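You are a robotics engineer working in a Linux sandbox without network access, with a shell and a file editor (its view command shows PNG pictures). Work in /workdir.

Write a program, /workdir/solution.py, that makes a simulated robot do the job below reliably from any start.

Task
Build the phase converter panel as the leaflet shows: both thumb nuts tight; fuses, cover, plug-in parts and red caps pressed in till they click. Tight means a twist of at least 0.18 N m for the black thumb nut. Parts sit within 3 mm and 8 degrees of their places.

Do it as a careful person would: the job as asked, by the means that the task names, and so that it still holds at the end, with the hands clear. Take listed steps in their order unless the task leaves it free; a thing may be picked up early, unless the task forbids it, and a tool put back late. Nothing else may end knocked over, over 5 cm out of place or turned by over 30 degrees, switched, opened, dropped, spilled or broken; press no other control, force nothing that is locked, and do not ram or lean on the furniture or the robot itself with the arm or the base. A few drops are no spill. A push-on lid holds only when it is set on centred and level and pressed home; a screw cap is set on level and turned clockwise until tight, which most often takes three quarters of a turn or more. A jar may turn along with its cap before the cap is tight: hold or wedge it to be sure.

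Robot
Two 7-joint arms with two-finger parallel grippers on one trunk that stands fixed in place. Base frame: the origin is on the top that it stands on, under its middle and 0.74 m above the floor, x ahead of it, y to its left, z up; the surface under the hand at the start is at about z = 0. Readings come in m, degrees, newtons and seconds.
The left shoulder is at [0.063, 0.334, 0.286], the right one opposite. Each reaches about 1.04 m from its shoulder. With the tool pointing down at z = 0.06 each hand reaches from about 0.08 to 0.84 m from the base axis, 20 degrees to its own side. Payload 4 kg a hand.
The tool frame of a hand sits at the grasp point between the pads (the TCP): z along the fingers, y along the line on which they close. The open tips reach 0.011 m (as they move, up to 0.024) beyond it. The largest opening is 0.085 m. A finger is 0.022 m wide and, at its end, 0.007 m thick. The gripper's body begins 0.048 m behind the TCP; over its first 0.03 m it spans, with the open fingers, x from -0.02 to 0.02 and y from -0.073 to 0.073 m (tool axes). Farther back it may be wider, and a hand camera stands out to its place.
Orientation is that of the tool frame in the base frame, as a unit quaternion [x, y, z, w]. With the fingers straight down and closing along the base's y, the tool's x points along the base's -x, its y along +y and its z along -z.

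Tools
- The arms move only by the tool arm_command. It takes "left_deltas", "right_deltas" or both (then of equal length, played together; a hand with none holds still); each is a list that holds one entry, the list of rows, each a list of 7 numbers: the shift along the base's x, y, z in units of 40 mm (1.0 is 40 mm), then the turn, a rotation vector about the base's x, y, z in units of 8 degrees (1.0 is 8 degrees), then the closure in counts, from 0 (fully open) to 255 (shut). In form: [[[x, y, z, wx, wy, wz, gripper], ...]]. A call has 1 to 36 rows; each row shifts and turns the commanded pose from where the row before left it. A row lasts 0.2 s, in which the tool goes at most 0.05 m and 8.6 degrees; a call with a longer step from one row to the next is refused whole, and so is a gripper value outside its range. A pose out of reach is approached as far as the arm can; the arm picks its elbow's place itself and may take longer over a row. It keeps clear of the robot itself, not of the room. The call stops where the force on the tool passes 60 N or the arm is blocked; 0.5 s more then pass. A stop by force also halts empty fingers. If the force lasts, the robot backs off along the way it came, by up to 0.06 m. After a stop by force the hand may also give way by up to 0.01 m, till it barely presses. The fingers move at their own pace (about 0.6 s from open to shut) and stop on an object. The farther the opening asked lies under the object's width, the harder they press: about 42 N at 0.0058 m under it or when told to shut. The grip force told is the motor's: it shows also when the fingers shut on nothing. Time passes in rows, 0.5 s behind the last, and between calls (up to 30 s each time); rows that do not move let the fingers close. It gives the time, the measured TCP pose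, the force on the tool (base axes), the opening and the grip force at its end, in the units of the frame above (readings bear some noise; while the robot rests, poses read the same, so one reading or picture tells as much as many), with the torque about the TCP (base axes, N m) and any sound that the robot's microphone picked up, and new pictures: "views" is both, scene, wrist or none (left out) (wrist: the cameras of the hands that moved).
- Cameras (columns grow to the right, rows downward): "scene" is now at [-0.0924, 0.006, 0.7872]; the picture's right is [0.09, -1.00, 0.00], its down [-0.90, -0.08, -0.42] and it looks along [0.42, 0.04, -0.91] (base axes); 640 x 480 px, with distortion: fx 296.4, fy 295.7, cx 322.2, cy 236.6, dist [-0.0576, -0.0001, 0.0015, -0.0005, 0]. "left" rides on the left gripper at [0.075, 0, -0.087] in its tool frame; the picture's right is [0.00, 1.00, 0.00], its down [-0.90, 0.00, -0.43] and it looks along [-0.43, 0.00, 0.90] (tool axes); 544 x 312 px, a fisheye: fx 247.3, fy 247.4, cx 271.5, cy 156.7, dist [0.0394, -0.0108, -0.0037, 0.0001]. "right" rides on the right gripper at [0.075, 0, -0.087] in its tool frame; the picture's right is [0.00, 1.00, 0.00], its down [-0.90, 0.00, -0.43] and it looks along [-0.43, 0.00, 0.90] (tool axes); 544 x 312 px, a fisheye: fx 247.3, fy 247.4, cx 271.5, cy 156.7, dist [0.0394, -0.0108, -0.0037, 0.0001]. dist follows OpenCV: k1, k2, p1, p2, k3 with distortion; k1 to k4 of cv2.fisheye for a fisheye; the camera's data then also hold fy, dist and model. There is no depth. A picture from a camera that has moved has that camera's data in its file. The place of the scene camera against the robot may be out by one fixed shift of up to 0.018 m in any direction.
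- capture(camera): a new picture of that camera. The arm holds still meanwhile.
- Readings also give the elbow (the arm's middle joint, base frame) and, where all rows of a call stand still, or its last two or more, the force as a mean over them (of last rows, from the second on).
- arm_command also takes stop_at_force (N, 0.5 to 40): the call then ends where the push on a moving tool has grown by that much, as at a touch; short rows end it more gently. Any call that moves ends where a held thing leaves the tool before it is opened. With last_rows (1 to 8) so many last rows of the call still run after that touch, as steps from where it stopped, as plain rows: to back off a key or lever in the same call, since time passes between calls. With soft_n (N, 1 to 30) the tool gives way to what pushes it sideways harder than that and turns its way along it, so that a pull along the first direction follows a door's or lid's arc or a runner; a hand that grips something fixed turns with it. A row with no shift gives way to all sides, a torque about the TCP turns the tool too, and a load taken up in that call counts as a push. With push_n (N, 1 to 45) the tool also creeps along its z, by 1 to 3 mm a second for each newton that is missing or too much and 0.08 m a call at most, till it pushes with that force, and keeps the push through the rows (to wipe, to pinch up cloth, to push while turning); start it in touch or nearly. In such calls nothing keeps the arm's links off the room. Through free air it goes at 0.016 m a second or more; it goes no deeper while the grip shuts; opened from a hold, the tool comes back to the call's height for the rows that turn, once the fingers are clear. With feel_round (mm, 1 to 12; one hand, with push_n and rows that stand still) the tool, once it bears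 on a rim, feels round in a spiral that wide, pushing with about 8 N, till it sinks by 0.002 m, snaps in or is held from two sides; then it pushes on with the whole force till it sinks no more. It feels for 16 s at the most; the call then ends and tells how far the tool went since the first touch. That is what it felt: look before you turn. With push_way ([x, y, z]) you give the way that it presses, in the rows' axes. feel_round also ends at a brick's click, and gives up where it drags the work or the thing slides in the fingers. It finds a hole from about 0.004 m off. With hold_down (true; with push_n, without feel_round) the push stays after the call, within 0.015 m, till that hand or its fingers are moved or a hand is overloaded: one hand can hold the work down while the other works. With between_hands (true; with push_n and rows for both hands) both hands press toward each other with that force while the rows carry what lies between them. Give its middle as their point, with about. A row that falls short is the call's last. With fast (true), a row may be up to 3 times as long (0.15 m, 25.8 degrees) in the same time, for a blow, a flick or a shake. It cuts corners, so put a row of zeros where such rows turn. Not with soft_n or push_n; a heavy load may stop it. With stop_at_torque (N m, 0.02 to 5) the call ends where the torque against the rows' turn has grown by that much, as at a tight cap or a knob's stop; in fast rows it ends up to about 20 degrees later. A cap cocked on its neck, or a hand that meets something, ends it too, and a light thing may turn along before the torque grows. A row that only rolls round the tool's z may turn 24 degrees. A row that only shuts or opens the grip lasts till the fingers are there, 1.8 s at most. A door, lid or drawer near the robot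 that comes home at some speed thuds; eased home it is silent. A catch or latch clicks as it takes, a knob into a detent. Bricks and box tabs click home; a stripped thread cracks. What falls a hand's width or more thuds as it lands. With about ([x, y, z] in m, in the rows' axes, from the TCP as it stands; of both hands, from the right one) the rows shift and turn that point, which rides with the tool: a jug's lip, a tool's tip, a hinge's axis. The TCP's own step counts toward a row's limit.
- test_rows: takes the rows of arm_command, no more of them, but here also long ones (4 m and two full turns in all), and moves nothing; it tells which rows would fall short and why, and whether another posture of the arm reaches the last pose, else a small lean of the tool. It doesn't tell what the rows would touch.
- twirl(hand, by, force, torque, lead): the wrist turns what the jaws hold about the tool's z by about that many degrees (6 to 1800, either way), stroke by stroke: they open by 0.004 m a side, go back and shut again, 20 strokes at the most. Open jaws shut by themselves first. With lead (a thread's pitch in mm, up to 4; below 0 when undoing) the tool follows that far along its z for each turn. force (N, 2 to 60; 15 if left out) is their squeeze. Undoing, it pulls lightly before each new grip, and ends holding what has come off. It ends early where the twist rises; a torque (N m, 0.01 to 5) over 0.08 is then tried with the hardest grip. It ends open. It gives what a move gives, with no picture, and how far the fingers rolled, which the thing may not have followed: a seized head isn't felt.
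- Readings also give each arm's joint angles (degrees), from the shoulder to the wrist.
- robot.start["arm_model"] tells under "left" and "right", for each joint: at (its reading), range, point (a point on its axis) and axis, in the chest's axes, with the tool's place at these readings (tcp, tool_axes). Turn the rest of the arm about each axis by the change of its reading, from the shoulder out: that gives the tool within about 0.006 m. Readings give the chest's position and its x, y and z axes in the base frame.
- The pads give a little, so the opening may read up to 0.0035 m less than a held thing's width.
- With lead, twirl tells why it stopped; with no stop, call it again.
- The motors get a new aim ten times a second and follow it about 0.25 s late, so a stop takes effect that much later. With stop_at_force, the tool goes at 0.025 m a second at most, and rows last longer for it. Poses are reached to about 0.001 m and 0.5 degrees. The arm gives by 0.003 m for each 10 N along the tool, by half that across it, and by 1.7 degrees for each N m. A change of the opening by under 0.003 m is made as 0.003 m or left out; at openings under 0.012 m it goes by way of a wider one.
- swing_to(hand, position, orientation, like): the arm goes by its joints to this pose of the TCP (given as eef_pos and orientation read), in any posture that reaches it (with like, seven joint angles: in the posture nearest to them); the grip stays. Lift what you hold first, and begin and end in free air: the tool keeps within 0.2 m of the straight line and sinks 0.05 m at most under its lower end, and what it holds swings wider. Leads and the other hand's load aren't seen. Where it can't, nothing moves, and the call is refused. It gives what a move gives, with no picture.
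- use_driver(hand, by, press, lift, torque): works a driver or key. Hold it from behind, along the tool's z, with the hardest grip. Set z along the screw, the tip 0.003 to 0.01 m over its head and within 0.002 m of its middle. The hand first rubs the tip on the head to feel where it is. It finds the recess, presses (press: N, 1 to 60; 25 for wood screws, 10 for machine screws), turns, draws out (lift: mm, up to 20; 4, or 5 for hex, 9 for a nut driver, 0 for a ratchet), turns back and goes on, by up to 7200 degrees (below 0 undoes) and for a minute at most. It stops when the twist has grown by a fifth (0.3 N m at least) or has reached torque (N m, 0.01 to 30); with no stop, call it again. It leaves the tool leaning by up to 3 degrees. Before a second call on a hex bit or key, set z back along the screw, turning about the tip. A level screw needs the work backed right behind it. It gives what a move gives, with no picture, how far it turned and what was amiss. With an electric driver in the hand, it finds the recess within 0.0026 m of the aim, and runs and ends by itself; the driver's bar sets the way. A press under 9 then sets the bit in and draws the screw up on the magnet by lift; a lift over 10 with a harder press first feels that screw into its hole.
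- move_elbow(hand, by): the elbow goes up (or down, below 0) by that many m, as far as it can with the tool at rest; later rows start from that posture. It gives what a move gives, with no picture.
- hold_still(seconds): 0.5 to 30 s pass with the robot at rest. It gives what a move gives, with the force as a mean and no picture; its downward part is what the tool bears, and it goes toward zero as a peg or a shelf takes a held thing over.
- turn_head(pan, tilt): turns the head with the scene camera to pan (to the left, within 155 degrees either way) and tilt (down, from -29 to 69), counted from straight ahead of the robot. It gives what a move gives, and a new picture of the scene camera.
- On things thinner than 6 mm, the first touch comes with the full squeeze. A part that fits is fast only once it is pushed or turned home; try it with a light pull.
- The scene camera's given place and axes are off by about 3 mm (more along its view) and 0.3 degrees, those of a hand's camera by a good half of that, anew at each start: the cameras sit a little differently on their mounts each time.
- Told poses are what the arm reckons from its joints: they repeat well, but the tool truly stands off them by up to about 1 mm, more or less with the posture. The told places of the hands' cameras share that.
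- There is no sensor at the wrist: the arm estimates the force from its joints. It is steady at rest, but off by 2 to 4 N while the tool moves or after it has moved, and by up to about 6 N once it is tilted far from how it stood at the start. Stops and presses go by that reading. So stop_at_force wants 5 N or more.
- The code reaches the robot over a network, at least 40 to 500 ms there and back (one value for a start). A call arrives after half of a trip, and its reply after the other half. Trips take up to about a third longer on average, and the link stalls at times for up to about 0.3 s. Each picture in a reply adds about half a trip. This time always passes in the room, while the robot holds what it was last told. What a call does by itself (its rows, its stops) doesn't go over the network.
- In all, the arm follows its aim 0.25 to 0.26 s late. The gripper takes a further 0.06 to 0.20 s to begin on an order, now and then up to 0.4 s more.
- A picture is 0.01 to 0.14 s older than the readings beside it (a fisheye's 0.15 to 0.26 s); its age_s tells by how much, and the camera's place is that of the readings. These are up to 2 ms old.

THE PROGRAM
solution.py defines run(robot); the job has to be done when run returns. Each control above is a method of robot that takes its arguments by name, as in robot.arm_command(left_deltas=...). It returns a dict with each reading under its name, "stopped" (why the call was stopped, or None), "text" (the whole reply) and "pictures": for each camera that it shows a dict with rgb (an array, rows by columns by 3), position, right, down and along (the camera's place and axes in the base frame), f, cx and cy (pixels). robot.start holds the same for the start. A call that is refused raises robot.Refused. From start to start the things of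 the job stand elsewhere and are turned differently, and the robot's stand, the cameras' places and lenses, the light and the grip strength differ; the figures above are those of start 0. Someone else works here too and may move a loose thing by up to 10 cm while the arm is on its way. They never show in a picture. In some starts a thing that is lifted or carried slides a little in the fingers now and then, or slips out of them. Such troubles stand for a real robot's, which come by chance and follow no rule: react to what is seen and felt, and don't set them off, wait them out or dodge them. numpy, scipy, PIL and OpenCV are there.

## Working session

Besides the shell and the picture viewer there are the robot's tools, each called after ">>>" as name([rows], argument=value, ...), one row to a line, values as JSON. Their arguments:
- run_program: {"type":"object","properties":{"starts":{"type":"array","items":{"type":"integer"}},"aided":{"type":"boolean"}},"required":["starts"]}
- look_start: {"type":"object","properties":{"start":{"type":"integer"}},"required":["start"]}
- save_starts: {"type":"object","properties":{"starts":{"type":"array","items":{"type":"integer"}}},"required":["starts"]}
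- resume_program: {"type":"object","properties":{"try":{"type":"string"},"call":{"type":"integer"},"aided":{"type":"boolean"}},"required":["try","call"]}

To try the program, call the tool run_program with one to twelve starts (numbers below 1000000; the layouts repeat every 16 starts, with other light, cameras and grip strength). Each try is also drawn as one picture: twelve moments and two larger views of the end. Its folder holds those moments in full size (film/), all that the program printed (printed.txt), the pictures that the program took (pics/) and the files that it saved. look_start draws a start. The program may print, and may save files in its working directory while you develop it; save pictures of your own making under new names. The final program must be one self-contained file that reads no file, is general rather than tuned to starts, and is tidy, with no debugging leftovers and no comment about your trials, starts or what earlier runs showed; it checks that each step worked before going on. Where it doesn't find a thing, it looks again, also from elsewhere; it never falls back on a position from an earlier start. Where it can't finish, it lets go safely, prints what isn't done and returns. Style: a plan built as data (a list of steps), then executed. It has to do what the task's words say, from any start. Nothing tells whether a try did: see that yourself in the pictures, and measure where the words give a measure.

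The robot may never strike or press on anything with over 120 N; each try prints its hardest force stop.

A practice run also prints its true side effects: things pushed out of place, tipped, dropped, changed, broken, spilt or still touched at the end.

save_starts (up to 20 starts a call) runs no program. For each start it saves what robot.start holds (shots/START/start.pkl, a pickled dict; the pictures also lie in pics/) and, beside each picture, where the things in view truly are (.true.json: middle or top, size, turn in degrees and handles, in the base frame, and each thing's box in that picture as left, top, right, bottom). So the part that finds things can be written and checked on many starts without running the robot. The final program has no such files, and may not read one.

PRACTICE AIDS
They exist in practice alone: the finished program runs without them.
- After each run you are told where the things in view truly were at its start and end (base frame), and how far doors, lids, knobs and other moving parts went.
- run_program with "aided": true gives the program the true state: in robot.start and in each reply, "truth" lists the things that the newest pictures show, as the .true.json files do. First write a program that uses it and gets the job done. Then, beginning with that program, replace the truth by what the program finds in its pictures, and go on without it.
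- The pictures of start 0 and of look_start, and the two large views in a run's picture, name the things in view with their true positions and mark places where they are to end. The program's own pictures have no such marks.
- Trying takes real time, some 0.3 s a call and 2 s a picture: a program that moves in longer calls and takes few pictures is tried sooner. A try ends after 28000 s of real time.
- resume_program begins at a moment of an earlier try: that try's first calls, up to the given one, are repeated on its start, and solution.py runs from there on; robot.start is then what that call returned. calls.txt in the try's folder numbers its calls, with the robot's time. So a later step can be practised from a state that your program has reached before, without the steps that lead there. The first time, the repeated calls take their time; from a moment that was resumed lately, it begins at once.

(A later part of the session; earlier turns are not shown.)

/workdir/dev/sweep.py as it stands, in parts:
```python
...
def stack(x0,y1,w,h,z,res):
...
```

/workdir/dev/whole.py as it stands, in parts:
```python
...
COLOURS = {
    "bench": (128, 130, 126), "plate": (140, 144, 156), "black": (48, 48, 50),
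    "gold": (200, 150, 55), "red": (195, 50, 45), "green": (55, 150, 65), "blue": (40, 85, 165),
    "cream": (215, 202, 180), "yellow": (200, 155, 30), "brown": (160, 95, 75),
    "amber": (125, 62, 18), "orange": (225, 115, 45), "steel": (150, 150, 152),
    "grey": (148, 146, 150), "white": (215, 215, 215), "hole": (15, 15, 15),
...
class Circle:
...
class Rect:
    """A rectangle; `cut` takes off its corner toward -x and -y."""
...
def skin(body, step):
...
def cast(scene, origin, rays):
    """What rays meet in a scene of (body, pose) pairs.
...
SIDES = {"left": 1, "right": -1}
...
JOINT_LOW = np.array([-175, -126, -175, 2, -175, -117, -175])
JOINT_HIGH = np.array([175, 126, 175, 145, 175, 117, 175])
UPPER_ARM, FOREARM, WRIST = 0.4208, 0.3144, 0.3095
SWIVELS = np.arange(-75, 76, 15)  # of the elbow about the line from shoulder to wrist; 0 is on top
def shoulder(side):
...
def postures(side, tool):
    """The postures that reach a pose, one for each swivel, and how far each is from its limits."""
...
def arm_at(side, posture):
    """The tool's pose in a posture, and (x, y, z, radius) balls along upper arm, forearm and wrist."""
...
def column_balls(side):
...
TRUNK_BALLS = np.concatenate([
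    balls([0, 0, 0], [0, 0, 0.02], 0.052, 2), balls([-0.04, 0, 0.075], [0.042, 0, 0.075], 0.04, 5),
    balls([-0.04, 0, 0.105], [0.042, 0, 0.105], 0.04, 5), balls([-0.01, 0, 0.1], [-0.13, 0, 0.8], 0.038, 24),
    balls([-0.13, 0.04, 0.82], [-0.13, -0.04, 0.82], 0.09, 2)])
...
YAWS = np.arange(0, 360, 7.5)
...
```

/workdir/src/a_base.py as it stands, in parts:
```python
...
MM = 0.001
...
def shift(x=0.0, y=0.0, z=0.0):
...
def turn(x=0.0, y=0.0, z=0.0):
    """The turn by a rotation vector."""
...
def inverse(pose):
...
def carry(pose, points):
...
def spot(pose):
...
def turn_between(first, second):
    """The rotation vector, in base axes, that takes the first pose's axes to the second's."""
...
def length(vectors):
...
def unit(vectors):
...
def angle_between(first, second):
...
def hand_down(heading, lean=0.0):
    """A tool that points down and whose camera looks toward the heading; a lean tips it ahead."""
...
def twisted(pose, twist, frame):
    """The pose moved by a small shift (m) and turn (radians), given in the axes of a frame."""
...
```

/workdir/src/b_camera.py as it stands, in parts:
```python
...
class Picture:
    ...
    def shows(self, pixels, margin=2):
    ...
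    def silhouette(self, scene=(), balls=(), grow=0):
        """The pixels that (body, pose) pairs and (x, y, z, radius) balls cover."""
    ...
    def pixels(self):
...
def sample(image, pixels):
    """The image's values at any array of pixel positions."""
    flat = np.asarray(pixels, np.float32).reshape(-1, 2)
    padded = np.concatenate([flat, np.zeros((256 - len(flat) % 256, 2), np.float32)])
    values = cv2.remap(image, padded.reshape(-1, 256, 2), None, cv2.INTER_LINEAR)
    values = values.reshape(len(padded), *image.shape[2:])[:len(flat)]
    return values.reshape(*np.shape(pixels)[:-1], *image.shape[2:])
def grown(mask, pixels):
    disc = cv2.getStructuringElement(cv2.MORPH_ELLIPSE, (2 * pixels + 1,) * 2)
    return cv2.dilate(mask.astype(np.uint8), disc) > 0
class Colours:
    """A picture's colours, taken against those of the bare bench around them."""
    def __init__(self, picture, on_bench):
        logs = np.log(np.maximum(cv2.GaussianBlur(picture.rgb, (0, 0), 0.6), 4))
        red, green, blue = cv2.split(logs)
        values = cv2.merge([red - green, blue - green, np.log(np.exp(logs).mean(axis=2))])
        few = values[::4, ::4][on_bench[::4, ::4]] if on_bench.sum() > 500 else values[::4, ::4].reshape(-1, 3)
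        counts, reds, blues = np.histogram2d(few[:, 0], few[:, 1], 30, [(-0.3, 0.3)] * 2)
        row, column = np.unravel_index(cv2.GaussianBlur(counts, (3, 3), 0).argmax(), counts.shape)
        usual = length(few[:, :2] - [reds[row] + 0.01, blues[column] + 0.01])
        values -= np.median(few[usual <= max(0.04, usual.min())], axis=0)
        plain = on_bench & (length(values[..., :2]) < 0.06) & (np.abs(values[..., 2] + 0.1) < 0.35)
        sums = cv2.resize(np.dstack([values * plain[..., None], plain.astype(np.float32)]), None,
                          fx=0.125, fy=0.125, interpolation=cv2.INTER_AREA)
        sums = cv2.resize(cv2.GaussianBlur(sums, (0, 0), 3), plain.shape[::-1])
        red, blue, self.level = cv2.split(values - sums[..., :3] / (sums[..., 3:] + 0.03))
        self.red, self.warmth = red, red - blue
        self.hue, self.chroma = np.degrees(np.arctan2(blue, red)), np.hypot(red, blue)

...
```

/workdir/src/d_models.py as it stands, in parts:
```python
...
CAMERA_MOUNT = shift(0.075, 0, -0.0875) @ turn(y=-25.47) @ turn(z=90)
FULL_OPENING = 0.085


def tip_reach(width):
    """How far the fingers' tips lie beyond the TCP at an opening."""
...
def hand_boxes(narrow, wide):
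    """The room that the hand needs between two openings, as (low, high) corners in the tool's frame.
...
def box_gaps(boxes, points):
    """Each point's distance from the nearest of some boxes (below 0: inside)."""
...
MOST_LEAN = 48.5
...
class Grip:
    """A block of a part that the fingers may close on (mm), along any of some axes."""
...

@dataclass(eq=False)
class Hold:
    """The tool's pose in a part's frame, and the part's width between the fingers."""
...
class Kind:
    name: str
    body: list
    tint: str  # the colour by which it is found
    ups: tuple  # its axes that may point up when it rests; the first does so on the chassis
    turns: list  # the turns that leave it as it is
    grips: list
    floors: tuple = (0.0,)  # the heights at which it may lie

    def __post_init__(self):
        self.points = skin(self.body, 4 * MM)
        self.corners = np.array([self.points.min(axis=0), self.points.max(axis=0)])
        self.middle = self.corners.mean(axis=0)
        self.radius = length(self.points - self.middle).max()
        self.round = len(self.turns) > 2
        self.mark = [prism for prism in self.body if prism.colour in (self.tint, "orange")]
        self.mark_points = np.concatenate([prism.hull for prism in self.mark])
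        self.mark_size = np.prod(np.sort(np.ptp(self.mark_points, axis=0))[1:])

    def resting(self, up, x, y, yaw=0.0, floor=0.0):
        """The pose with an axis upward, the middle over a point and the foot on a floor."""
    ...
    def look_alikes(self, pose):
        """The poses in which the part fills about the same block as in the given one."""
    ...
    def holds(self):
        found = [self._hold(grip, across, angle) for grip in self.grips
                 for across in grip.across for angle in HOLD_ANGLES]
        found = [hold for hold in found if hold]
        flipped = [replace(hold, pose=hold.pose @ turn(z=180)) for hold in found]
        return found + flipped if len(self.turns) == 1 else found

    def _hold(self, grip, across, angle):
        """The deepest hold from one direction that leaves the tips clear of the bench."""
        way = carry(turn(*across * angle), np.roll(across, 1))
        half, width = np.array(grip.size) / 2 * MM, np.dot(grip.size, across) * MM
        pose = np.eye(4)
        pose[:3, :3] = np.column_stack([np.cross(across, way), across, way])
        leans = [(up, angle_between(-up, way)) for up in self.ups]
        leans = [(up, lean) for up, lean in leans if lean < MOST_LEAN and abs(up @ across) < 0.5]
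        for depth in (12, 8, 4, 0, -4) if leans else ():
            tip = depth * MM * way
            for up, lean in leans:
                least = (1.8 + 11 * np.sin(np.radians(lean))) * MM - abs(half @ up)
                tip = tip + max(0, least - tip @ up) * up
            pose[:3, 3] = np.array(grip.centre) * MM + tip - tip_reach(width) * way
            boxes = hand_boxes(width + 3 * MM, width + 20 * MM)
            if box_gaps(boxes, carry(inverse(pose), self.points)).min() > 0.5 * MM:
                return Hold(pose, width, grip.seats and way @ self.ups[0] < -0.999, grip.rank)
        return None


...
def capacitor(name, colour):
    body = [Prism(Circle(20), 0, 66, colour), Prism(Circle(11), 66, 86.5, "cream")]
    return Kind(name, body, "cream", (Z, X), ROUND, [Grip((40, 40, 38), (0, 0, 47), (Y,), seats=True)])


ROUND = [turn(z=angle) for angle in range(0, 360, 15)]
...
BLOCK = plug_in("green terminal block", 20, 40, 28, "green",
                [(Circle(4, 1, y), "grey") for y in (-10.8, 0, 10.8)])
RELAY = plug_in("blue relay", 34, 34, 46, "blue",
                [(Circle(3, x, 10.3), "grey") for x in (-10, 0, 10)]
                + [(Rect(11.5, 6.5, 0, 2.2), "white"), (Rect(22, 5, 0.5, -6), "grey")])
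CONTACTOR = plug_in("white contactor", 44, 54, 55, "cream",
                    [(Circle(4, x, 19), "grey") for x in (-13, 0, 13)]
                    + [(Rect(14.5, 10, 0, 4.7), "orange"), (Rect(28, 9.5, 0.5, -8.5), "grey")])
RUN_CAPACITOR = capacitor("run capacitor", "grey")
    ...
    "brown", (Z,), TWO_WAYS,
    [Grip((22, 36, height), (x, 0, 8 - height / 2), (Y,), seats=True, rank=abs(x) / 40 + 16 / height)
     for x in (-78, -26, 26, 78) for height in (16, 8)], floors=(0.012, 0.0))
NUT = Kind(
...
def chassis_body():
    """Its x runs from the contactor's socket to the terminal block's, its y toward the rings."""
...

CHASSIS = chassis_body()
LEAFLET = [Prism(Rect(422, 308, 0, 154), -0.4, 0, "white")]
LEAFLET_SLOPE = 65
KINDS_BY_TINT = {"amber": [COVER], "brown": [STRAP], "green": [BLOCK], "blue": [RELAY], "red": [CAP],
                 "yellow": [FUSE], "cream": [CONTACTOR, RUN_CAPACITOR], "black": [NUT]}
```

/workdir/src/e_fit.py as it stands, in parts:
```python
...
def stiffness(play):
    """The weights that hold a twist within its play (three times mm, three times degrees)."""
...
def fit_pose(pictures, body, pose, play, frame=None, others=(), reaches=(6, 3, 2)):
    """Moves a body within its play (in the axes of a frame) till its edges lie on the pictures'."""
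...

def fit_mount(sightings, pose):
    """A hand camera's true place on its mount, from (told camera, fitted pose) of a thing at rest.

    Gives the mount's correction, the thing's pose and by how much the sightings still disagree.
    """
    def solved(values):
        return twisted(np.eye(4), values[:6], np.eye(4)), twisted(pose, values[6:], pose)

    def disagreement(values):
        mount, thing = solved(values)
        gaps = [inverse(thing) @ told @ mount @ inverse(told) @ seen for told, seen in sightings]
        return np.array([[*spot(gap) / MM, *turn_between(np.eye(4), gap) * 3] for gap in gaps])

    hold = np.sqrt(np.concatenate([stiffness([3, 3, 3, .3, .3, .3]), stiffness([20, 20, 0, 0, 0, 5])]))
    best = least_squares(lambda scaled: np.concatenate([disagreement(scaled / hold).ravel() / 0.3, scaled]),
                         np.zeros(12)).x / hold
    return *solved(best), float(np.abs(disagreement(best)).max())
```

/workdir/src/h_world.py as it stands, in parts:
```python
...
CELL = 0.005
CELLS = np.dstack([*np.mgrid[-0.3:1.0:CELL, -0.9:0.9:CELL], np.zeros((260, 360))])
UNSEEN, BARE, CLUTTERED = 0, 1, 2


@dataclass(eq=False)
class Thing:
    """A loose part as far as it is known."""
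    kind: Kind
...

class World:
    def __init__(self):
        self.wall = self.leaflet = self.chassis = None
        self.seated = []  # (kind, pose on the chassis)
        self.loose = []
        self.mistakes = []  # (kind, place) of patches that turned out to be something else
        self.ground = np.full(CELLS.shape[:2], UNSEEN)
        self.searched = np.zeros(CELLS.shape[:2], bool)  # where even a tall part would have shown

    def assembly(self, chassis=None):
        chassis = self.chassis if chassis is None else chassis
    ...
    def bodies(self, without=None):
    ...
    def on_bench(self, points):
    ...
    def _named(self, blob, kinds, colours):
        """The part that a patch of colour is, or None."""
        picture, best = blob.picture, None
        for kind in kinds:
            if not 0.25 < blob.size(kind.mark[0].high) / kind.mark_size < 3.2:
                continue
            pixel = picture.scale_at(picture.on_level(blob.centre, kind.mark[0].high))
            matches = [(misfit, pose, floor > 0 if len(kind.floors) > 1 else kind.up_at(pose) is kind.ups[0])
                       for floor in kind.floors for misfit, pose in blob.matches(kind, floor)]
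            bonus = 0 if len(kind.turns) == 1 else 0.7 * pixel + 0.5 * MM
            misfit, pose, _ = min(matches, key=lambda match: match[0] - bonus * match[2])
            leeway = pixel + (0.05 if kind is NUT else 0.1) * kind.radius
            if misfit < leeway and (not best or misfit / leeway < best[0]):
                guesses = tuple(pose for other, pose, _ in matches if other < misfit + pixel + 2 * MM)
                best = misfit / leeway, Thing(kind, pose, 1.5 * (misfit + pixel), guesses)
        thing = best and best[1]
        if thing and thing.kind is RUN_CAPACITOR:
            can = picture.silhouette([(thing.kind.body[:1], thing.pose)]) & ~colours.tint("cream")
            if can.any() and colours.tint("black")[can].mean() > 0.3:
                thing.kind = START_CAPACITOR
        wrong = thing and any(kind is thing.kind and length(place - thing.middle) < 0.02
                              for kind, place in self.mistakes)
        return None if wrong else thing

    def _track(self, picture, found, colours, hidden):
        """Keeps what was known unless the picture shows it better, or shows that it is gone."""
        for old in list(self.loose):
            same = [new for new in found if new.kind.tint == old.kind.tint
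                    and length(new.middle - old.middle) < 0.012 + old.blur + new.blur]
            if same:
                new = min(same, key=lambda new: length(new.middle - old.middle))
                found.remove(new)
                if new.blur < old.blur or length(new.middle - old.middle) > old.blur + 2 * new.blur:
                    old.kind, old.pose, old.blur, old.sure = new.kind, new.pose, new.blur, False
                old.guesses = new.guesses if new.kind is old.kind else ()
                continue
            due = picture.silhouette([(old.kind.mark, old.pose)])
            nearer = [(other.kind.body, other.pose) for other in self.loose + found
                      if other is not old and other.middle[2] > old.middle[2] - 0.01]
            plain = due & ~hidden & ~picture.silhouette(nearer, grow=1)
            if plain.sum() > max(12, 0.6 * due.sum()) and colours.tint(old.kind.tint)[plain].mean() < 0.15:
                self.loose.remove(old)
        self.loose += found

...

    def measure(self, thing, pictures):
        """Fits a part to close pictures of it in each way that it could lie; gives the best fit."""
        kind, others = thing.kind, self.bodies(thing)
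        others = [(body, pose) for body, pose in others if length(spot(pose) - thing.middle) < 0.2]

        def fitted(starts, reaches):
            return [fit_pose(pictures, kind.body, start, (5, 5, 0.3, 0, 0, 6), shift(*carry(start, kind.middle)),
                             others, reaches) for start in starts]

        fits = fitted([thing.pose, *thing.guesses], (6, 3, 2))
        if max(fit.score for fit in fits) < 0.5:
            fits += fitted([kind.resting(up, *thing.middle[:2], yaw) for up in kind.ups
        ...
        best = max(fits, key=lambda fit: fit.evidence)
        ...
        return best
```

View /workdir/pics/a.png

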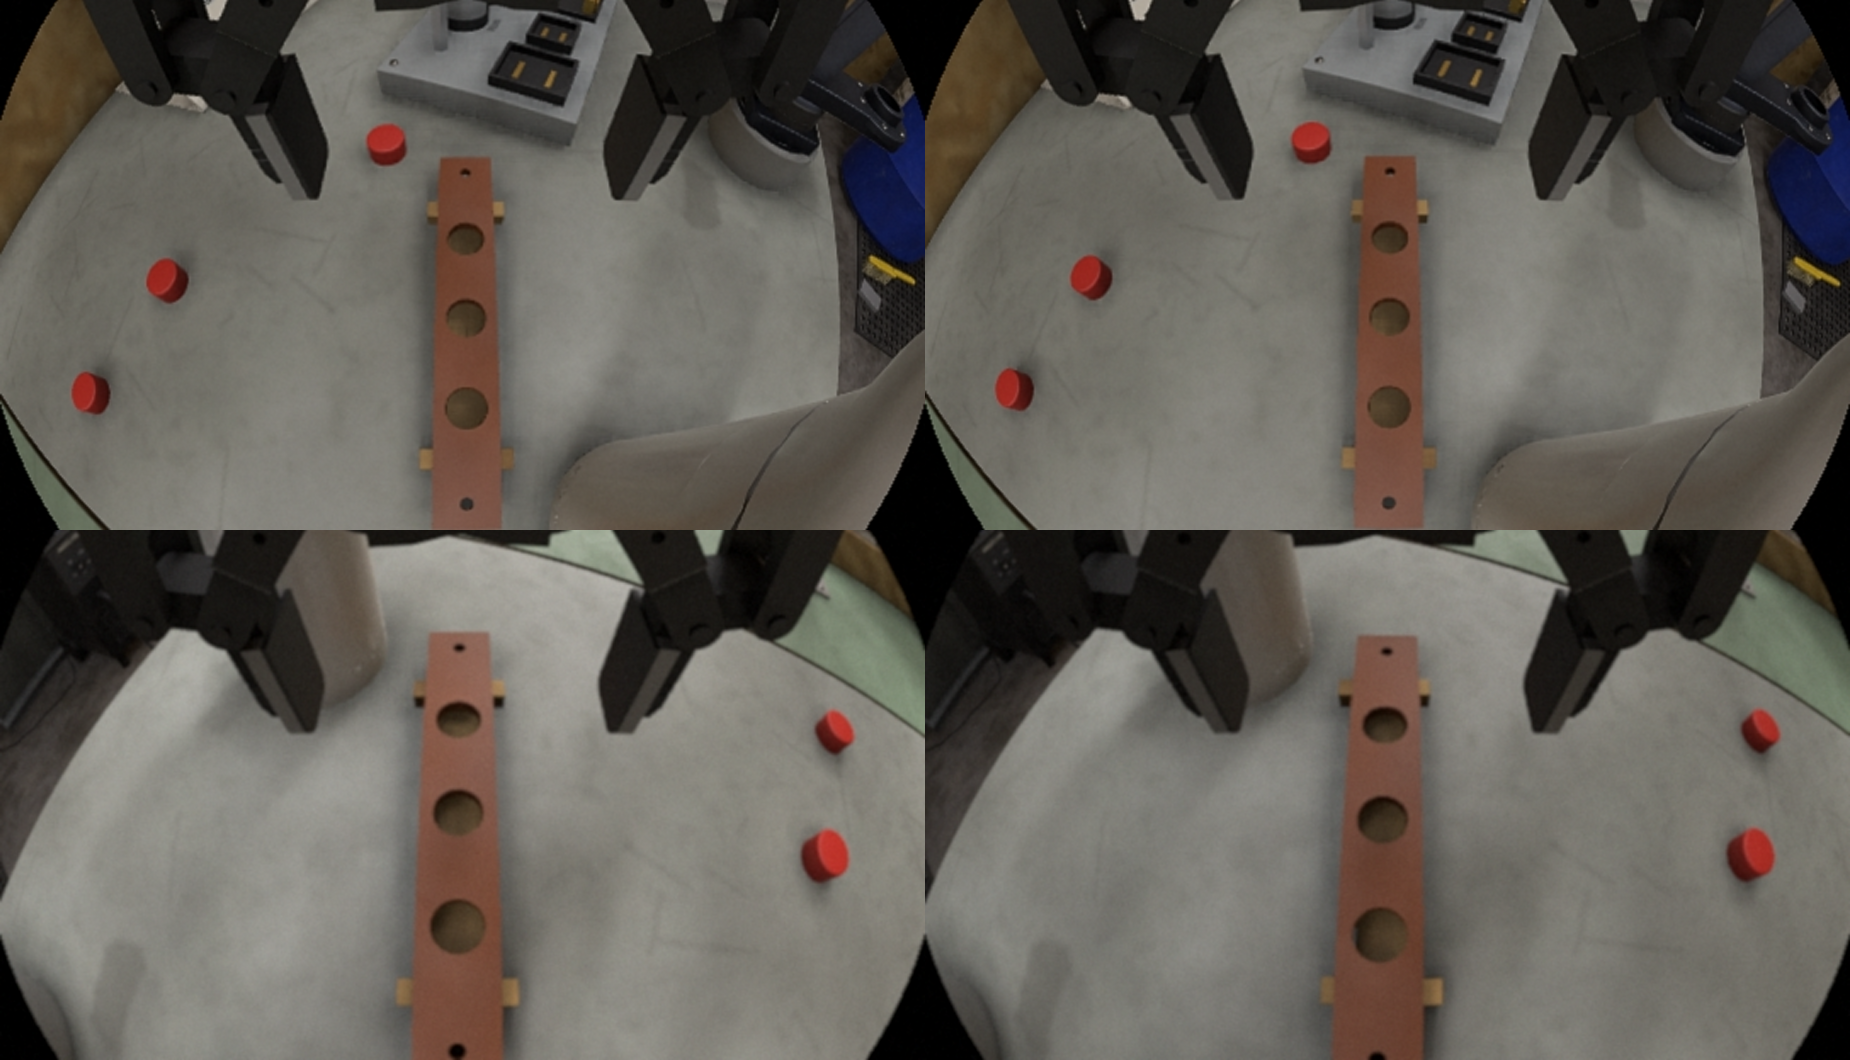

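```bash
cd /workdir; python - <<'E'
import re
def sub(f,a,b):
    s=open(f).read(); assert s.count(a)==1,(f,a,s.count(a)); open(f,'w').write(s.replace(a,b))
f='src/d_models.py'
sub(f,"""        flipped = [replace(hold, pose=hold.pose @ turn(z=180)) for hold in found]
        return found + flipped if len(self.turns) == 1 else found
""","""        return found + [replace(hold, pose=hold.pose @ turn(z=180)) for hold in found]
""")
sub(f,"hand_boxes(width + 3 * MM, width + 20 * MM)","hand_boxes(width + 3 * MM, width + SPARE)")
sub(f,"FULL_OPENING = 0.085\n","FULL_OPENING = 0.085\nSPARE = 0.010  # by how much the fingers open beyond a part's width\n")
sub(f,"""[(Circle(4, 1, y), "grey") for y in (-10.8, 0, 10.8)])""","""[(Circle(3.6, 0.7, y), "grey") for y in (-10.8, 0, 10.8)])""")
sub(f,"""                + [(Rect(11.5, 6.5, 0, 2.2), "white"), (Rect(22, 5, 0.5, -6), "grey")])""","""                + [(Rect(11.5, 6.5, 0, 2.2), "white")])""")
sub(f,"""                    + [(Rect(14.5, 10, 0, 4.7), "orange"), (Rect(28, 9.5, 0.5, -8.5), "grey")])""","""                    + [(Rect(14.5, 10, 0, 4.7), "orange")])""")
sub(f,"""    [Grip((22, 36, height), (x, 0, 8 - height / 2), (Y,), seats=True, rank=abs(x) / 40 + 16 / height)
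     for x in (-78, -26, 26, 78) for height in (16, 8)], floors=(0.012, 0.0))""","""    [Grip((22, 36, height), (x, 0, 8 - height / 2), (Y,), seats=True, rank=x / 20 + 16 / height)
     for x, height in ((26, 16), (26, 8), (56, 8), (104, 16), (104, 8))], floors=(0.012, 0.0))""")
sub(f,"""        self.round = len(self.turns) > 2
""","""        self.round, self.keyed = len(self.turns) > 2, len(self.turns) == 1
""")
sub(f,"CHASSIS = chassis_body()\n","CHASSIS = chassis_body()\nCHASSIS_POINTS = skin(CHASSIS, 5 * MM)\n")
sub(f,"LEAFLET_SLOPE = 65\n","LEAFLET_POINTS = skin(LEAFLET, 15 * MM)\nLEAFLET_SLOPE = 65\n")
sub('src/b_camera.py',"""        self.red, self.warmth = red, red - blue
""","""        self.red, self.blue, self.warmth = red, blue, red - blue
""")
sub('src/b_camera.py',"""*image.shape[2:])
def grown""","""*image.shape[2:])


def grown""")
f='src/e_fit.py'
s=open(f).read(); s=s[:s.index('def fit_mount')]+'''def fit_mounts(sightings, pose):
    """The hand cameras' true places, from sightings (side, told camera, fitted pose) of a thing at rest.

    Gives each mount's correction, the thing's pose and by how much the sightings still disagree.
    """
    def solved(values):
        left, right, moved = values.reshape(3, 6)
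        mounts = {"left": twisted(np.eye(4), left, np.eye(4)), "right": twisted(np.eye(4), right, np.eye(4))}
        return mounts, twisted(pose, moved, pose)

    def disagreement(values):
        mounts, thing = solved(values)
        gaps = [inverse(thing) @ told @ mounts[side] @ inverse(told) @ seen for side, told, seen in sightings]
        return np.array([[*spot(gap) / MM, *turn_between(np.eye(4), gap) * 3] for gap in gaps])

    hold = np.sqrt(np.concatenate([stiffness([2, 2, 2, .3, .3, .3])] * 2 + [stiffness([20, 20, 0, 0, 0, 5])]))
    best = least_squares(lambda scaled: np.concatenate([disagreement(scaled / hold).ravel() / 0.3, scaled]),
                         np.zeros(18)).x / hold
    return *solved(best), float(np.abs(disagreement(best)).max())


def paint_misfits(picture, body, poses, others):
    """For each of some poses of a body, about how many pixels show another hue than they should."""
    def hues(red, blue):
        chroma = np.column_stack([red, blue])
        return chroma / np.maximum(length(chroma), 0.35)[:, None]

    hidden = picture.silhouette(picture.hands, grow=2) | ~picture.shows(picture.pixels)
    patch = picture.silhouette([(body, pose) for pose in poses]) & ~hidden
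    colours, rays = Colours(picture, ~hidden), picture.rays(picture.pixels[patch])
    seen, misfits = hues(colours.red[patch], colours.blue[patch]), []
    for pose in poses:
        red, green, blue = np.log(cast([(body, pose), *others], spot(picture.pose), rays)[1] / COLOURS["bench"]).T
        misfits.append(np.sum((hues(red - green, blue - green) - seen) ** 2))
    return np.array(misfits)


'''
open(f,'w').write(s)

f='src/h_world.py'
s=open(f).read()
s=s[:s.index('    def measure(')]+'''    def measure(self, thing, picture):
        """Fits a part to a close picture in each way that it could lie; tells whether it is there."""
        kind = thing.kind
        others = [(body, pose) for body, pose in self.bodies(thing) if length(spot(pose) - thing.middle) < 0.2]

        def fitted(starts, reaches):
            return [fit_pose([picture], kind.body, start, (5, 5, 0.3, 0, 0, 6), shift(*carry(start, kind.middle)),
                             others, reaches) for start in starts]

        fits = fitted([thing.pose, *thing.guesses], (6, 3, 2))
        if max(fit.score for fit in fits) < kind.good_fit:
            fits += fitted([kind.resting(up, *thing.middle[:2], yaw) for up in kind.ups
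                            for yaw in (YAWS[:1] if kind.round and abs(up[2]) else YAWS[::3])], (10, 5, 3, 2))
        best = max(fits, key=lambda fit: fit.evidence)
        if best.score < 0.7 * kind.good_fit or best.weight < 8:
            return False
        if length(carry(best.pose, kind.middle) - thing.middle) > thing.blur + 3 * MM:
            thing.forget_looks()
        thing.pictures = [*thing.pictures[-3:], picture]
        if kind.keyed:
            poses = kind.look_alikes(best.pose)
            misfits = sum(paint_misfits(seen, kind.body, poses, others) for seen in thing.pictures)
            if not thing.doubts:
                misfits -= [2 * CLEAR_LEAD * (length(turn_between(thing.pose, pose)) < 30) for pose in poses]
            likely = [poses[index] for index in np.argsort(misfits) if misfits[index] < misfits.min() + CLEAR_LEAD]
            tops = [pose[:3, 2] for pose in likely]
            thing.doubts = tops if any(angle_between(tops[0], top) > 45 for top in tops) else []
            best = fitted(likely[:1], (3, 2))[0]
        thing.pose, thing.blur, thing.guesses = best.pose, MM, ()
        return True

    def lose(self, thing, place):
        """Notes that a part is no longer where it was, and near which place to search for it."""
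        if thing in self.loose:
            self.loose.remove(thing)
        self.last_loss = place
        self.searched &= length(CELLS[..., :2] - place[:2]) > 0.2

    def next_search(self):
        """The most promising place on the bench that has not been searched, or None."""
        taken = self._covered([LEAFLET_POINTS @ self.leaflet[:3, :3].T + spot(self.leaflet)]) | ROBOT_FEET
        unknown = self.on_bench(CELLS) & WITHIN_REACH & ~taken & ~self.searched
        density = cv2.GaussianBlur(unknown.astype(np.float32), (0, 0), 0.04 / CELL) * unknown
        if density.max() < 0.08:
            return None
        centre = spot(self.chassis) if self.last_loss is None else self.last_loss
        merit = (density > 0.08) * (0.3 + density) / (0.25 + length(CELLS - centre))
        return CELLS[np.unravel_index(merit.argmax(), merit.shape)]

    @staticmethod
    def _covered(clouds):
        """The cells that lie under some clouds of points."""
        cells = np.zeros(CELLS.shape[:2], np.uint8)
        for points in clouds:
            cv2.fillConvexPoly(cells, cv2.convexHull(cell_of(points)[:, ::-1].astype(np.int32)), 1)
        return cells > 0

    def clutter(self):
        """Points on top of whatever else lies on the bench; what is wide is taken to be tall too."""
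        odd = cv2.morphologyEx((self.ground == CLUTTERED).astype(np.uint8), cv2.MORPH_OPEN, np.ones((2, 2)))
        inside = cv2.distanceTransform(odd, cv2.DIST_L2, 3) * CELL
        heights = np.clip(0.022 + 3 * (inside - 0.035), 0.022, 0.3)
        return CELLS[odd > 0] + heights[odd > 0, None] * Z

    def room(self, thing):
        """For each cell, how far the bench around it is free for a part to be set down."""
        others = [carry(other.pose, other.kind.points) for other in self.loose if other is not thing]
        bare = (self.ground == BARE) | grown(self._covered([carry(thing.pose, thing.kind.points)]), 2)
        bare = cv2.medianBlur((bare & (self.ground != CLUTTERED)).astype(np.uint8), 3) > 0
        taken = self._covered([carry(self.chassis, CHASSIS_POINTS), carry(self.leaflet, LEAFLET_POINTS), *others])
        free = bare & ~taken & ~ROBOT_FEET & self.on_bench(CELLS - 0.06 * self.wall[:3, 0])
        return cv2.distanceTransform(free.astype(np.uint8), cv2.DIST_L2, 5) * CELL


'''
s=s.replace("taken = self._covered([LEAFLET_POINTS @ self.leaflet[:3, :3].T + spot(self.leaflet)])","taken = self._covered([carry(self.leaflet, LEAFLET_POINTS)])")
a=s.index('@dataclass(eq=False)\nclass Thing'); b=s.index('class World')
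s=s[:a]+'''def cell_of(points):
    return np.round((points[..., :2] - CELLS[0, 0, :2]) / CELL).astype(int)


class Thing:
    """A loose part as far as it is known."""

    def __init__(self, kind, pose, blur, guesses=()):
        self.kind, self.pose = kind, pose
        self.blur = blur  # how far off its pose may be
        self.guesses = guesses  # the poses that its patch of colour allows
        self.misses = 0  # the close pictures that failed to show it
        self.forget_looks()

    def forget_looks(self):
        self.pictures = []
        self.doubts = [self.pose[:3, 2]] if self.kind.keyed else []  # the ways that its label may face

    @property
    def middle(self):
        return carry(self.pose, self.kind.middle)


'''+s[b:]
s=s.replace("UNSEEN, BARE, CLUTTERED = 0, 1, 2\n","""UNSEEN, BARE, CLUTTERED = 0, 1, 2
FROM_SHOULDERS = np.array([length((CELLS - shoulder(side))[..., :2]) for side in SIDES])
ROBOT_FEET = np.minimum(FROM_SHOULDERS.min(axis=0), length(CELLS)) < 0.06
WITHIN_REACH = (FROM_SHOULDERS.min(axis=0) < 0.72) & (np.abs(CELLS[..., 1]) < 0.8)
CLEAR_LEAD = 25  # pixels by which one way round has to fit better than another
""")
s=s.replace("""        self.searched = np.zeros(CELLS.shape[:2], bool)  # where even a tall part would have shown
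""","""        self.searched = np.zeros(CELLS.shape[:2], bool)  # where even a tall part would have shown
        self.last_loss = None
""")
s=s.replace("bonus = 0 if len(kind.turns) == 1 else","bonus = 0 if kind.keyed else")
s=s.replace("Thing(kind, pose, 1.5 * (misfit + pixel), guesses)","Thing(kind, pose, 1.5 * (misfit + pixel) + 2 * MM, guesses)")
s=s.replace("""                    old.kind, old.pose, old.blur, old.sure = new.kind, new.pose, new.blur, False
""","""                    old.kind, old.pose, old.blur = new.kind, new.pose, new.blur
                    old.forget_looks()
""")
s=s.replace("""                self.loose.remove(old)
        self.loose += found""","""                self.lose(old, old.middle)
        self.loose += found""")
open(f,'w').write(s)
sub('src/d_models.py',"""    floors: tuple = (0.0,)  # the heights at which it may lie
""","""    floors: tuple = (0.0,)  # the heights at which it may lie
    good_fit: float = 0.6  # the score that its model reaches in a clear picture
""")
sub('src/d_models.py',"""    return Kind(name, body, "cream", (Z, X), ROUND, [Grip((40, 40, 38), (0, 0, 47), (Y,), seats=True)])""","""    grips = [Grip((40, 40, 38), (0, 0, 47), (Y,), seats=True)]
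    return Kind(name, body, "cream", (Z, X), ROUND, grips, good_fit=0.42)""")
sub('src/d_models.py',"floors=(0.012, 0.0))","floors=(0.012, 0.0),\n    good_fit=0.5)")
E
cat > src/i_space.py <<'E'
# ---------------------------------------------------------------------------------------------
# Keeping clear
# ---------------------------------------------------------------------------------------------

TRAVEL_HEIGHT = 0.10  # hands and what they hold travel above this
FAR_ENOUGH = 0.04
CORNERS = np.array(list(np.ndindex(2, 2, 2)))


def box_corners(boxes):
    return boxes[:, CORNERS, [0, 1, 2]].reshape(-1, 3)


def box_around(points):
    return np.array([[points.min(axis=0), points.max(axis=0)]])


def lean_of(tool):
    return np.degrees(np.arccos(np.clip(-tool[..., 2, 2], -1, 1)))


@dataclass
class Stance:
    """A place for a hand: the poses that lead there, and the arm's posture at the first of them."""
    side: str
    way: list
    posture: np.ndarray
    cost: float


class Space:
    """What one arm has to keep clear of: the things on the bench, the wall and the rest of the robot."""

    def __init__(self, world, side, other_arm, without=None, lowest_clutter=0.0):
        clutter = world.clutter()
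        clouds = [(carry(world.chassis, CHASSIS_POINTS), 0), (carry(world.leaflet, LEAFLET_POINTS), 0.01),
                  (clutter[clutter[:, 2] > lowest_clutter], 0)]
        clouds += [(carry(world.chassis @ seat, kind.points), 0) for kind, seat in world.seated]
        clouds += [(carry(thing.pose, thing.kind.points), min(thing.blur, 0.008))
                   for thing in world.loose if thing is not without]
        self.side, self.wall = side, world.wall
        self.points = np.concatenate([points for points, _ in clouds])
        self.pads = np.concatenate([np.full(len(points), pad) for points, pad in clouds])
        self.tree = cKDTree(self.points)
        self.strangers = np.concatenate([TRUNK_BALLS, other_arm])
        self.robot = np.concatenate([self.strangers, column_balls(side)])

    def _wall_gaps(self, points):
        return (spot(self.wall) - points) @ self.wall[:3, 0] - 0.015

    def hand_gap(self, tool, boxes, above=-1.0):
        """How far boxes that ride with a tool stay from everything that is above some height."""
        corners, back = box_corners(boxes), inverse(tool)
        if carry(tool, corners)[:, 2].min() < 0.3 * MM:
            return -1.0
        local = carry(back, self.points)
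        near = np.all((local > corners.min(axis=0) - FAR_ENOUGH) & (local < corners.max(axis=0) + FAR_ENOUGH), axis=1)
        near &= self.points[:, 2] > above
        return min(np.min(box_gaps(boxes, local[near]) - self.pads[near], initial=FAR_ENOUGH),
                   np.min(box_gaps(boxes, carry(back, self.robot[:, :3])) - self.robot[:, 3]) - 0.004,
                   self._wall_gaps(carry(tool, corners)).min())

    def arm_gap(self, links):
        def apart(first, second):
            return np.min(length(first[:, None, :3] - second[:, :3]) - first[:, 3:] - second[:, 3])

        upper, lower = links[0], np.concatenate(links[1:])
        both = np.concatenate([upper[2:], lower])
        nearest = np.minimum(self.tree.query(both[:, :3], distance_upper_bound=0.15)[0], self._wall_gaps(both[:, :3]))
        return min(np.min(nearest - both[:, 3]), apart(upper, self.strangers), apart(lower, self.robot))

    def in_sight(self, eye, point, margin):
        """Whether nothing stands between an eye and a point, up to a margin around the point."""
        line = np.linspace(point + margin * unit(eye - point), eye, 30)
        return (self.tree.query(line, distance_upper_bound=0.01)[0].min() > 0.006
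                and np.min(length(line[:, None] - self.robot[:, :3]) - self.robot[:, 3]) > 0.005)

    def stance(self, way, boxes, above=-1.0, roomy=0.012):
        """The best posture for following some poses, or None if there is no room or no reach."""
        ends = [postures(self.side, tool) for tool in (way[0], way[-1])]
        (first, first_leeway), (last, last_leeway) = ends
        leeway = np.where(np.abs(first - last).max(axis=1) < 70, np.minimum(first_leeway, last_leeway), 0)
        if leeway.max() < 4:
            return None
        gap = min(self.hand_gap(tool, boxes, above) for tool in way)
        if gap <= 0:
            return None
        costs = np.abs(SWIVELS) / 20 + 4 * np.clip(1 - leeway / 22, 0, 1) ** 2
        best, posture = np.inf, None
        for index in np.argsort(costs):
            if leeway[index] >= 4 and costs[index] < best:
                room = min(self.arm_gap(arm_at(self.side, angles[index])[1]) for angles, _ in ends)
                cost = costs[index] + 5 * max(0, 1 - room / FAR_ENOUGH) ** 2
                if room > 0.003 and cost < best:
                    best, posture = cost, first[index]
        return None if posture is None else Stance(self.side, way, posture, best + 7 * max(0, 1 - gap / roomy) ** 2)

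    def _margin(self, posture, boxes):
        """The room around an arm in a posture; the height of its hand counts as room too."""
        tool, links = arm_at(self.side, posture)
        height = carry(tool, box_corners(boxes))[:, 2].min() - TRAVEL_HEIGHT + 0.03
        return np.array([self.hand_gap(tool, boxes), self.arm_gap(links), height])

    def path(self, start, end, boxes):
        """Postures by way of which an arm can swing from one to another, or None."""
        ends = np.array([self._margin(posture, boxes) for posture in (start, end)]) - 0.004

        def clear(first, second):
            count = int(np.max(np.abs(second - first) * [1, 1, 1, 1, 0.6, 0.6, 0.3]) / 2.5) + 1
            for posture in np.linspace(first, second, count + 1)[np.random.RandomState(0).permutation(count + 1)]:
                away = np.abs(posture - [start, end]).max(axis=1, keepdims=True)
                if np.any(self._margin(posture, boxes) < np.minimum((ends + away * MM / 2).min(axis=0), 0.02)):
                    return False
            return True

        def moved(posture, offset):
            angles, leeway = postures(self.side, shift(*offset) @ arm_at(self.side, posture)[0])
            index = np.argmin(np.abs(angles - posture).max(axis=1) + 1e3 * (leeway < 0))
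            return angles[index] if leeway[index] >= 0 else posture

        if clear(start, end):
            return [end]
        rises = 0.04, 0.08, 0.14, 0.22
        outs = [start] + [out for out in (moved(start, rise * Z) for rise in rises) if clear(start, out)]
        ins = [end] + [way for way in (moved(end, rise * Z) for rise in rises) if clear(way, end)]
        for first, second in sorted(np.ndindex(len(outs), len(ins)), key=sum)[1:]:
            if clear(outs[first], ins[second]):
                return [outs[first], ins[second], end]
        chance = np.random.RandomState(1)
        for _ in range(150):
            out, way = outs[chance.randint(len(outs))], ins[chance.randint(len(ins))]
            via = out + (way - out) * chance.uniform(0, 1, 7) + chance.normal(0, 15, 7)
            via = np.clip(via, JOINT_LOW + 12, JOINT_HIGH - 5)
            if self._margin(via, boxes).min() > 0.02 and clear(out, via) and clear(via, way):
                return [out, via, way, end]
        return None


def hops(side, start, end):
    """The postures at which to break a swing so that the tool goes nearly straight between them."""
    line = np.array([spot(arm_at(side, posture)[0]) for posture in np.linspace(start, end, 9)])
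    bow = length(line - np.linspace(line[0], line[-1], 9)).max()
    sag = min(line[0, 2], line[-1, 2]) - line[:, 2].min()
    if bow < 0.11 and sag < 0.025 and np.abs(end - start).max() < 160:
        return [end] if np.abs(end - start).max() > 0.3 else []
    return hops(side, start, (start + end) / 2) + hops(side, (start + end) / 2, end)


E
cat > src/j_routes.py <<'E'
# ---------------------------------------------------------------------------------------------
# Planning how a part gets to its seat: in one move, or set down and taken anew on the way
# ---------------------------------------------------------------------------------------------

MOVE_COST = 10
USUAL_COST = 0.8  # what a stance is expected to cost before it has been worked out
MOST_MOVES = 4


@dataclass
class Move:
    """A part is taken with one hold and brought to a place."""
    hold: Hold
    take: Stance
    held: np.ndarray  # the part's pose in the tool's frame
    place: np.ndarray
    seats: bool


def way_down(tool, width, part, gate=TRAVEL_HEIGHT):
    """The poses from above the travel height down to a tool that holds the points of a part."""
    lifted = shift(z=0.025) @ tool
    lowest = min(part[:, 2].min() + 0.025, carry(lifted, box_corners(hand_boxes(width, width)))[:, 2].min())
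    back = max(0.02, (gate - lowest) / -tool[2, 2])
    return [lifted @ shift(z=-back), lifted @ shift(z=-back / 2), lifted, tool]


def stance_at(space, kind, place, tool, width, seats):
    """The stance in which a hand takes a part from a place or leaves it there."""
    boxes, part = hand_boxes(width, width + SPARE), carry(place, kind.points)
    if not seats:
        return space.stance(way_down(tool, width, part), boxes)
    tips = tool[2, 3] - tip_reach(width)
    gate = max(0.13, part[:, 2].min() + 0.045)
    return space.stance(way_down(tool, width, part, gate), boxes, above=tips + 0.015, roomy=0.008)


def staging_places(world, thing, ups):
    """Poses in which a part could be set down on the bare bench, and what each costs."""
    kind, room, spots = thing.kind, world.room(thing), []
    awkward = np.maximum(0, np.abs(FROM_SHOULDERS - 0.46) - 0.14)
    for unhandy in (awkward.max(axis=0), *awkward):
        merit = np.minimum(room, 0.06 + kind.radius) - 0.6 * unhandy - 0.03 * length(CELLS - spot(world.chassis))
        for _ in range(3):
            for place in spots:
                merit[length(CELLS - place) < 0.08] = -1
            spots.append(CELLS[np.unravel_index(merit.argmax(), merit.shape)])
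    places, costs = [], []
    for (x, y, _), up in ((place, up) for place in spots for up in ups):
        for yaw in [0] if kind.round and abs(up[2]) else range(0, 360, 30):
            pose = kind.resting(up, x, y, yaw)
            cells = np.clip(cell_of(carry(pose, kind.points[::7])), 0, np.array(room.shape) - 1)
            free = room[cells[:, 0], cells[:, 1]].min()
            if free > 0.012:
                places.append(pose)
                costs.append(2 * max(0, 1 - free / 0.05) + 3 * (kind.round and up is not kind.ups[0]))
    return places, costs


class Router:
    """Searches the ways of holding a part and the places where it can rest for the cheapest route.

    A stance is worked out only once a route that looks best leads through it.
    """

    def __init__(self, spaces, thing, staging, seat, surcharge):
        self.spaces, self.kind, self.seat = spaces, thing.kind, seat
        self.places = np.array([thing.pose, *staging[0], *([] if seat is None else [seat])])
        self.surcharge, self.stances = surcharge, {}
        holds = self.kind.holds
        self.tools = (self.places[:, None, None] @ np.array(self.kind.turns)[None, None]
                      @ np.array([hold.pose for hold in holds])[None, :, None])
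        lean, tilt = lean_of(self.tools), np.abs(self.tools[..., 2, 1])
        cost = lean / 25 + np.array([hold.rank / 2 for hold in holds])[:, None]
        cost[1:len(staging[0]) + 1] += np.array(staging[1])[:, None, None] / 2
        cost[0] += 10 * tilt[0]
        tilt[0] -= 0.3
        cost[(lean > MOST_LEAN + 0.5) | (tilt > 0.05)] = np.inf
        if seat is not None:
            cost[-1, [not hold.seats for hold in holds]] = np.inf
        wrists = self.tools[..., :3, 3] - WRIST * self.tools[..., :3, 2]
        reach = np.stack([length(wrists - shoulder(side)) for side in SIDES], axis=1)
        self.base = np.where((reach > 0.235) & (reach < 0.725), cost[:, None], np.inf)  # place, side, hold, turn
        for side, hold, spin in np.argwhere(np.isfinite(self.base[0])):
            self.base[0, side, hold, spin] += surcharge(list(SIDES)[side], self.tools[0, hold, spin], True)
        self.cost = self.base + USUAL_COST

    def _work_out(self, key):
        place, side, hold, spin = key
        side, tool = list(SIDES)[side], self.tools[place, hold, spin]
        seats = self.seat is not None and place == len(self.places) - 1
        stance = stance_at(self.spaces[side], self.kind, self.places[place], tool, self.kind.holds[hold].width, seats)
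        self.stances[key] = stance
        self.cost[key] = self.base[key] + stance.cost + self.surcharge(side, tool, False) if stance else np.inf

    def _cheapest(self):
        """The keys of the stances, taking and leaving in turn, along the route that looks best."""
        cost = self.cost.min(axis=3).reshape(len(self.places), -1)
        ends = np.arange(1, len(self.places)) if self.seat is None else np.array([len(self.places) - 1])
        at, trail, best = np.where(np.arange(len(self.places)) == 0, 0, np.inf), [], (np.inf, 0, 0)
        for moves in range(1, MOST_MOVES + 1):
            if best[0] < moves * MOVE_COST:
                break
            taking = at[:, None] + cost
            leaving = taking.min(axis=0) + cost + MOVE_COST
            trail.append((taking.argmin(axis=0), leaving.argmin(axis=1)))
            at = leaving.min(axis=1)
            best = min(best, (at[ends].min(), moves, ends[at[ends].argmin()]))
            at[[0, *ends]] = np.inf
        keys, (_, moves, place) = [], best
        for source, grasps in reversed(trail[:moves]):
            grasp = np.unravel_index(grasps[place], self.cost.shape[1:3])
            for stop in place, source[grasps[place]]:
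                keys.insert(0, (stop, *grasp, self.cost[(stop, *grasp)].argmin()))
            place = keys[0][0]
        return keys

    def first_move(self):
        """The first move of the best route, or None if there is no route."""
        for _ in range(1500):
            keys = self._cheapest()
            unknown = [key for key in keys if key not in self.stances]
            if not keys:
                return None
            if not unknown:
                (_, _, hold, spin), (place, _, _, last_spin) = keys[:2]
                held = inverse(self.tools[0, hold, spin]) @ self.places[0]
                goal = self.tools[place, hold, last_spin] @ held
                return Move(self.kind.holds[hold], self.stances[keys[0]], held, goal,
                            self.seat is not None and len(keys) == 2)
            for key in unknown:
                self._work_out(key)
        return None


def viewpoints(point, distance):
    """Tools whose cameras look at a point from all around."""
    for heading in range(0, 360, 30):
        for lean in (0, 25, -22, 42, -50):
            tool = hand_down(heading, lean)
            camera = tool @ CAMERA_MOUNT
            yield shift(*(point - spot(camera) - distance * unit(camera[:3, 2] + 0.15 * camera[:3, 1]))) @ tool


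E
```

```text
(no output)
```

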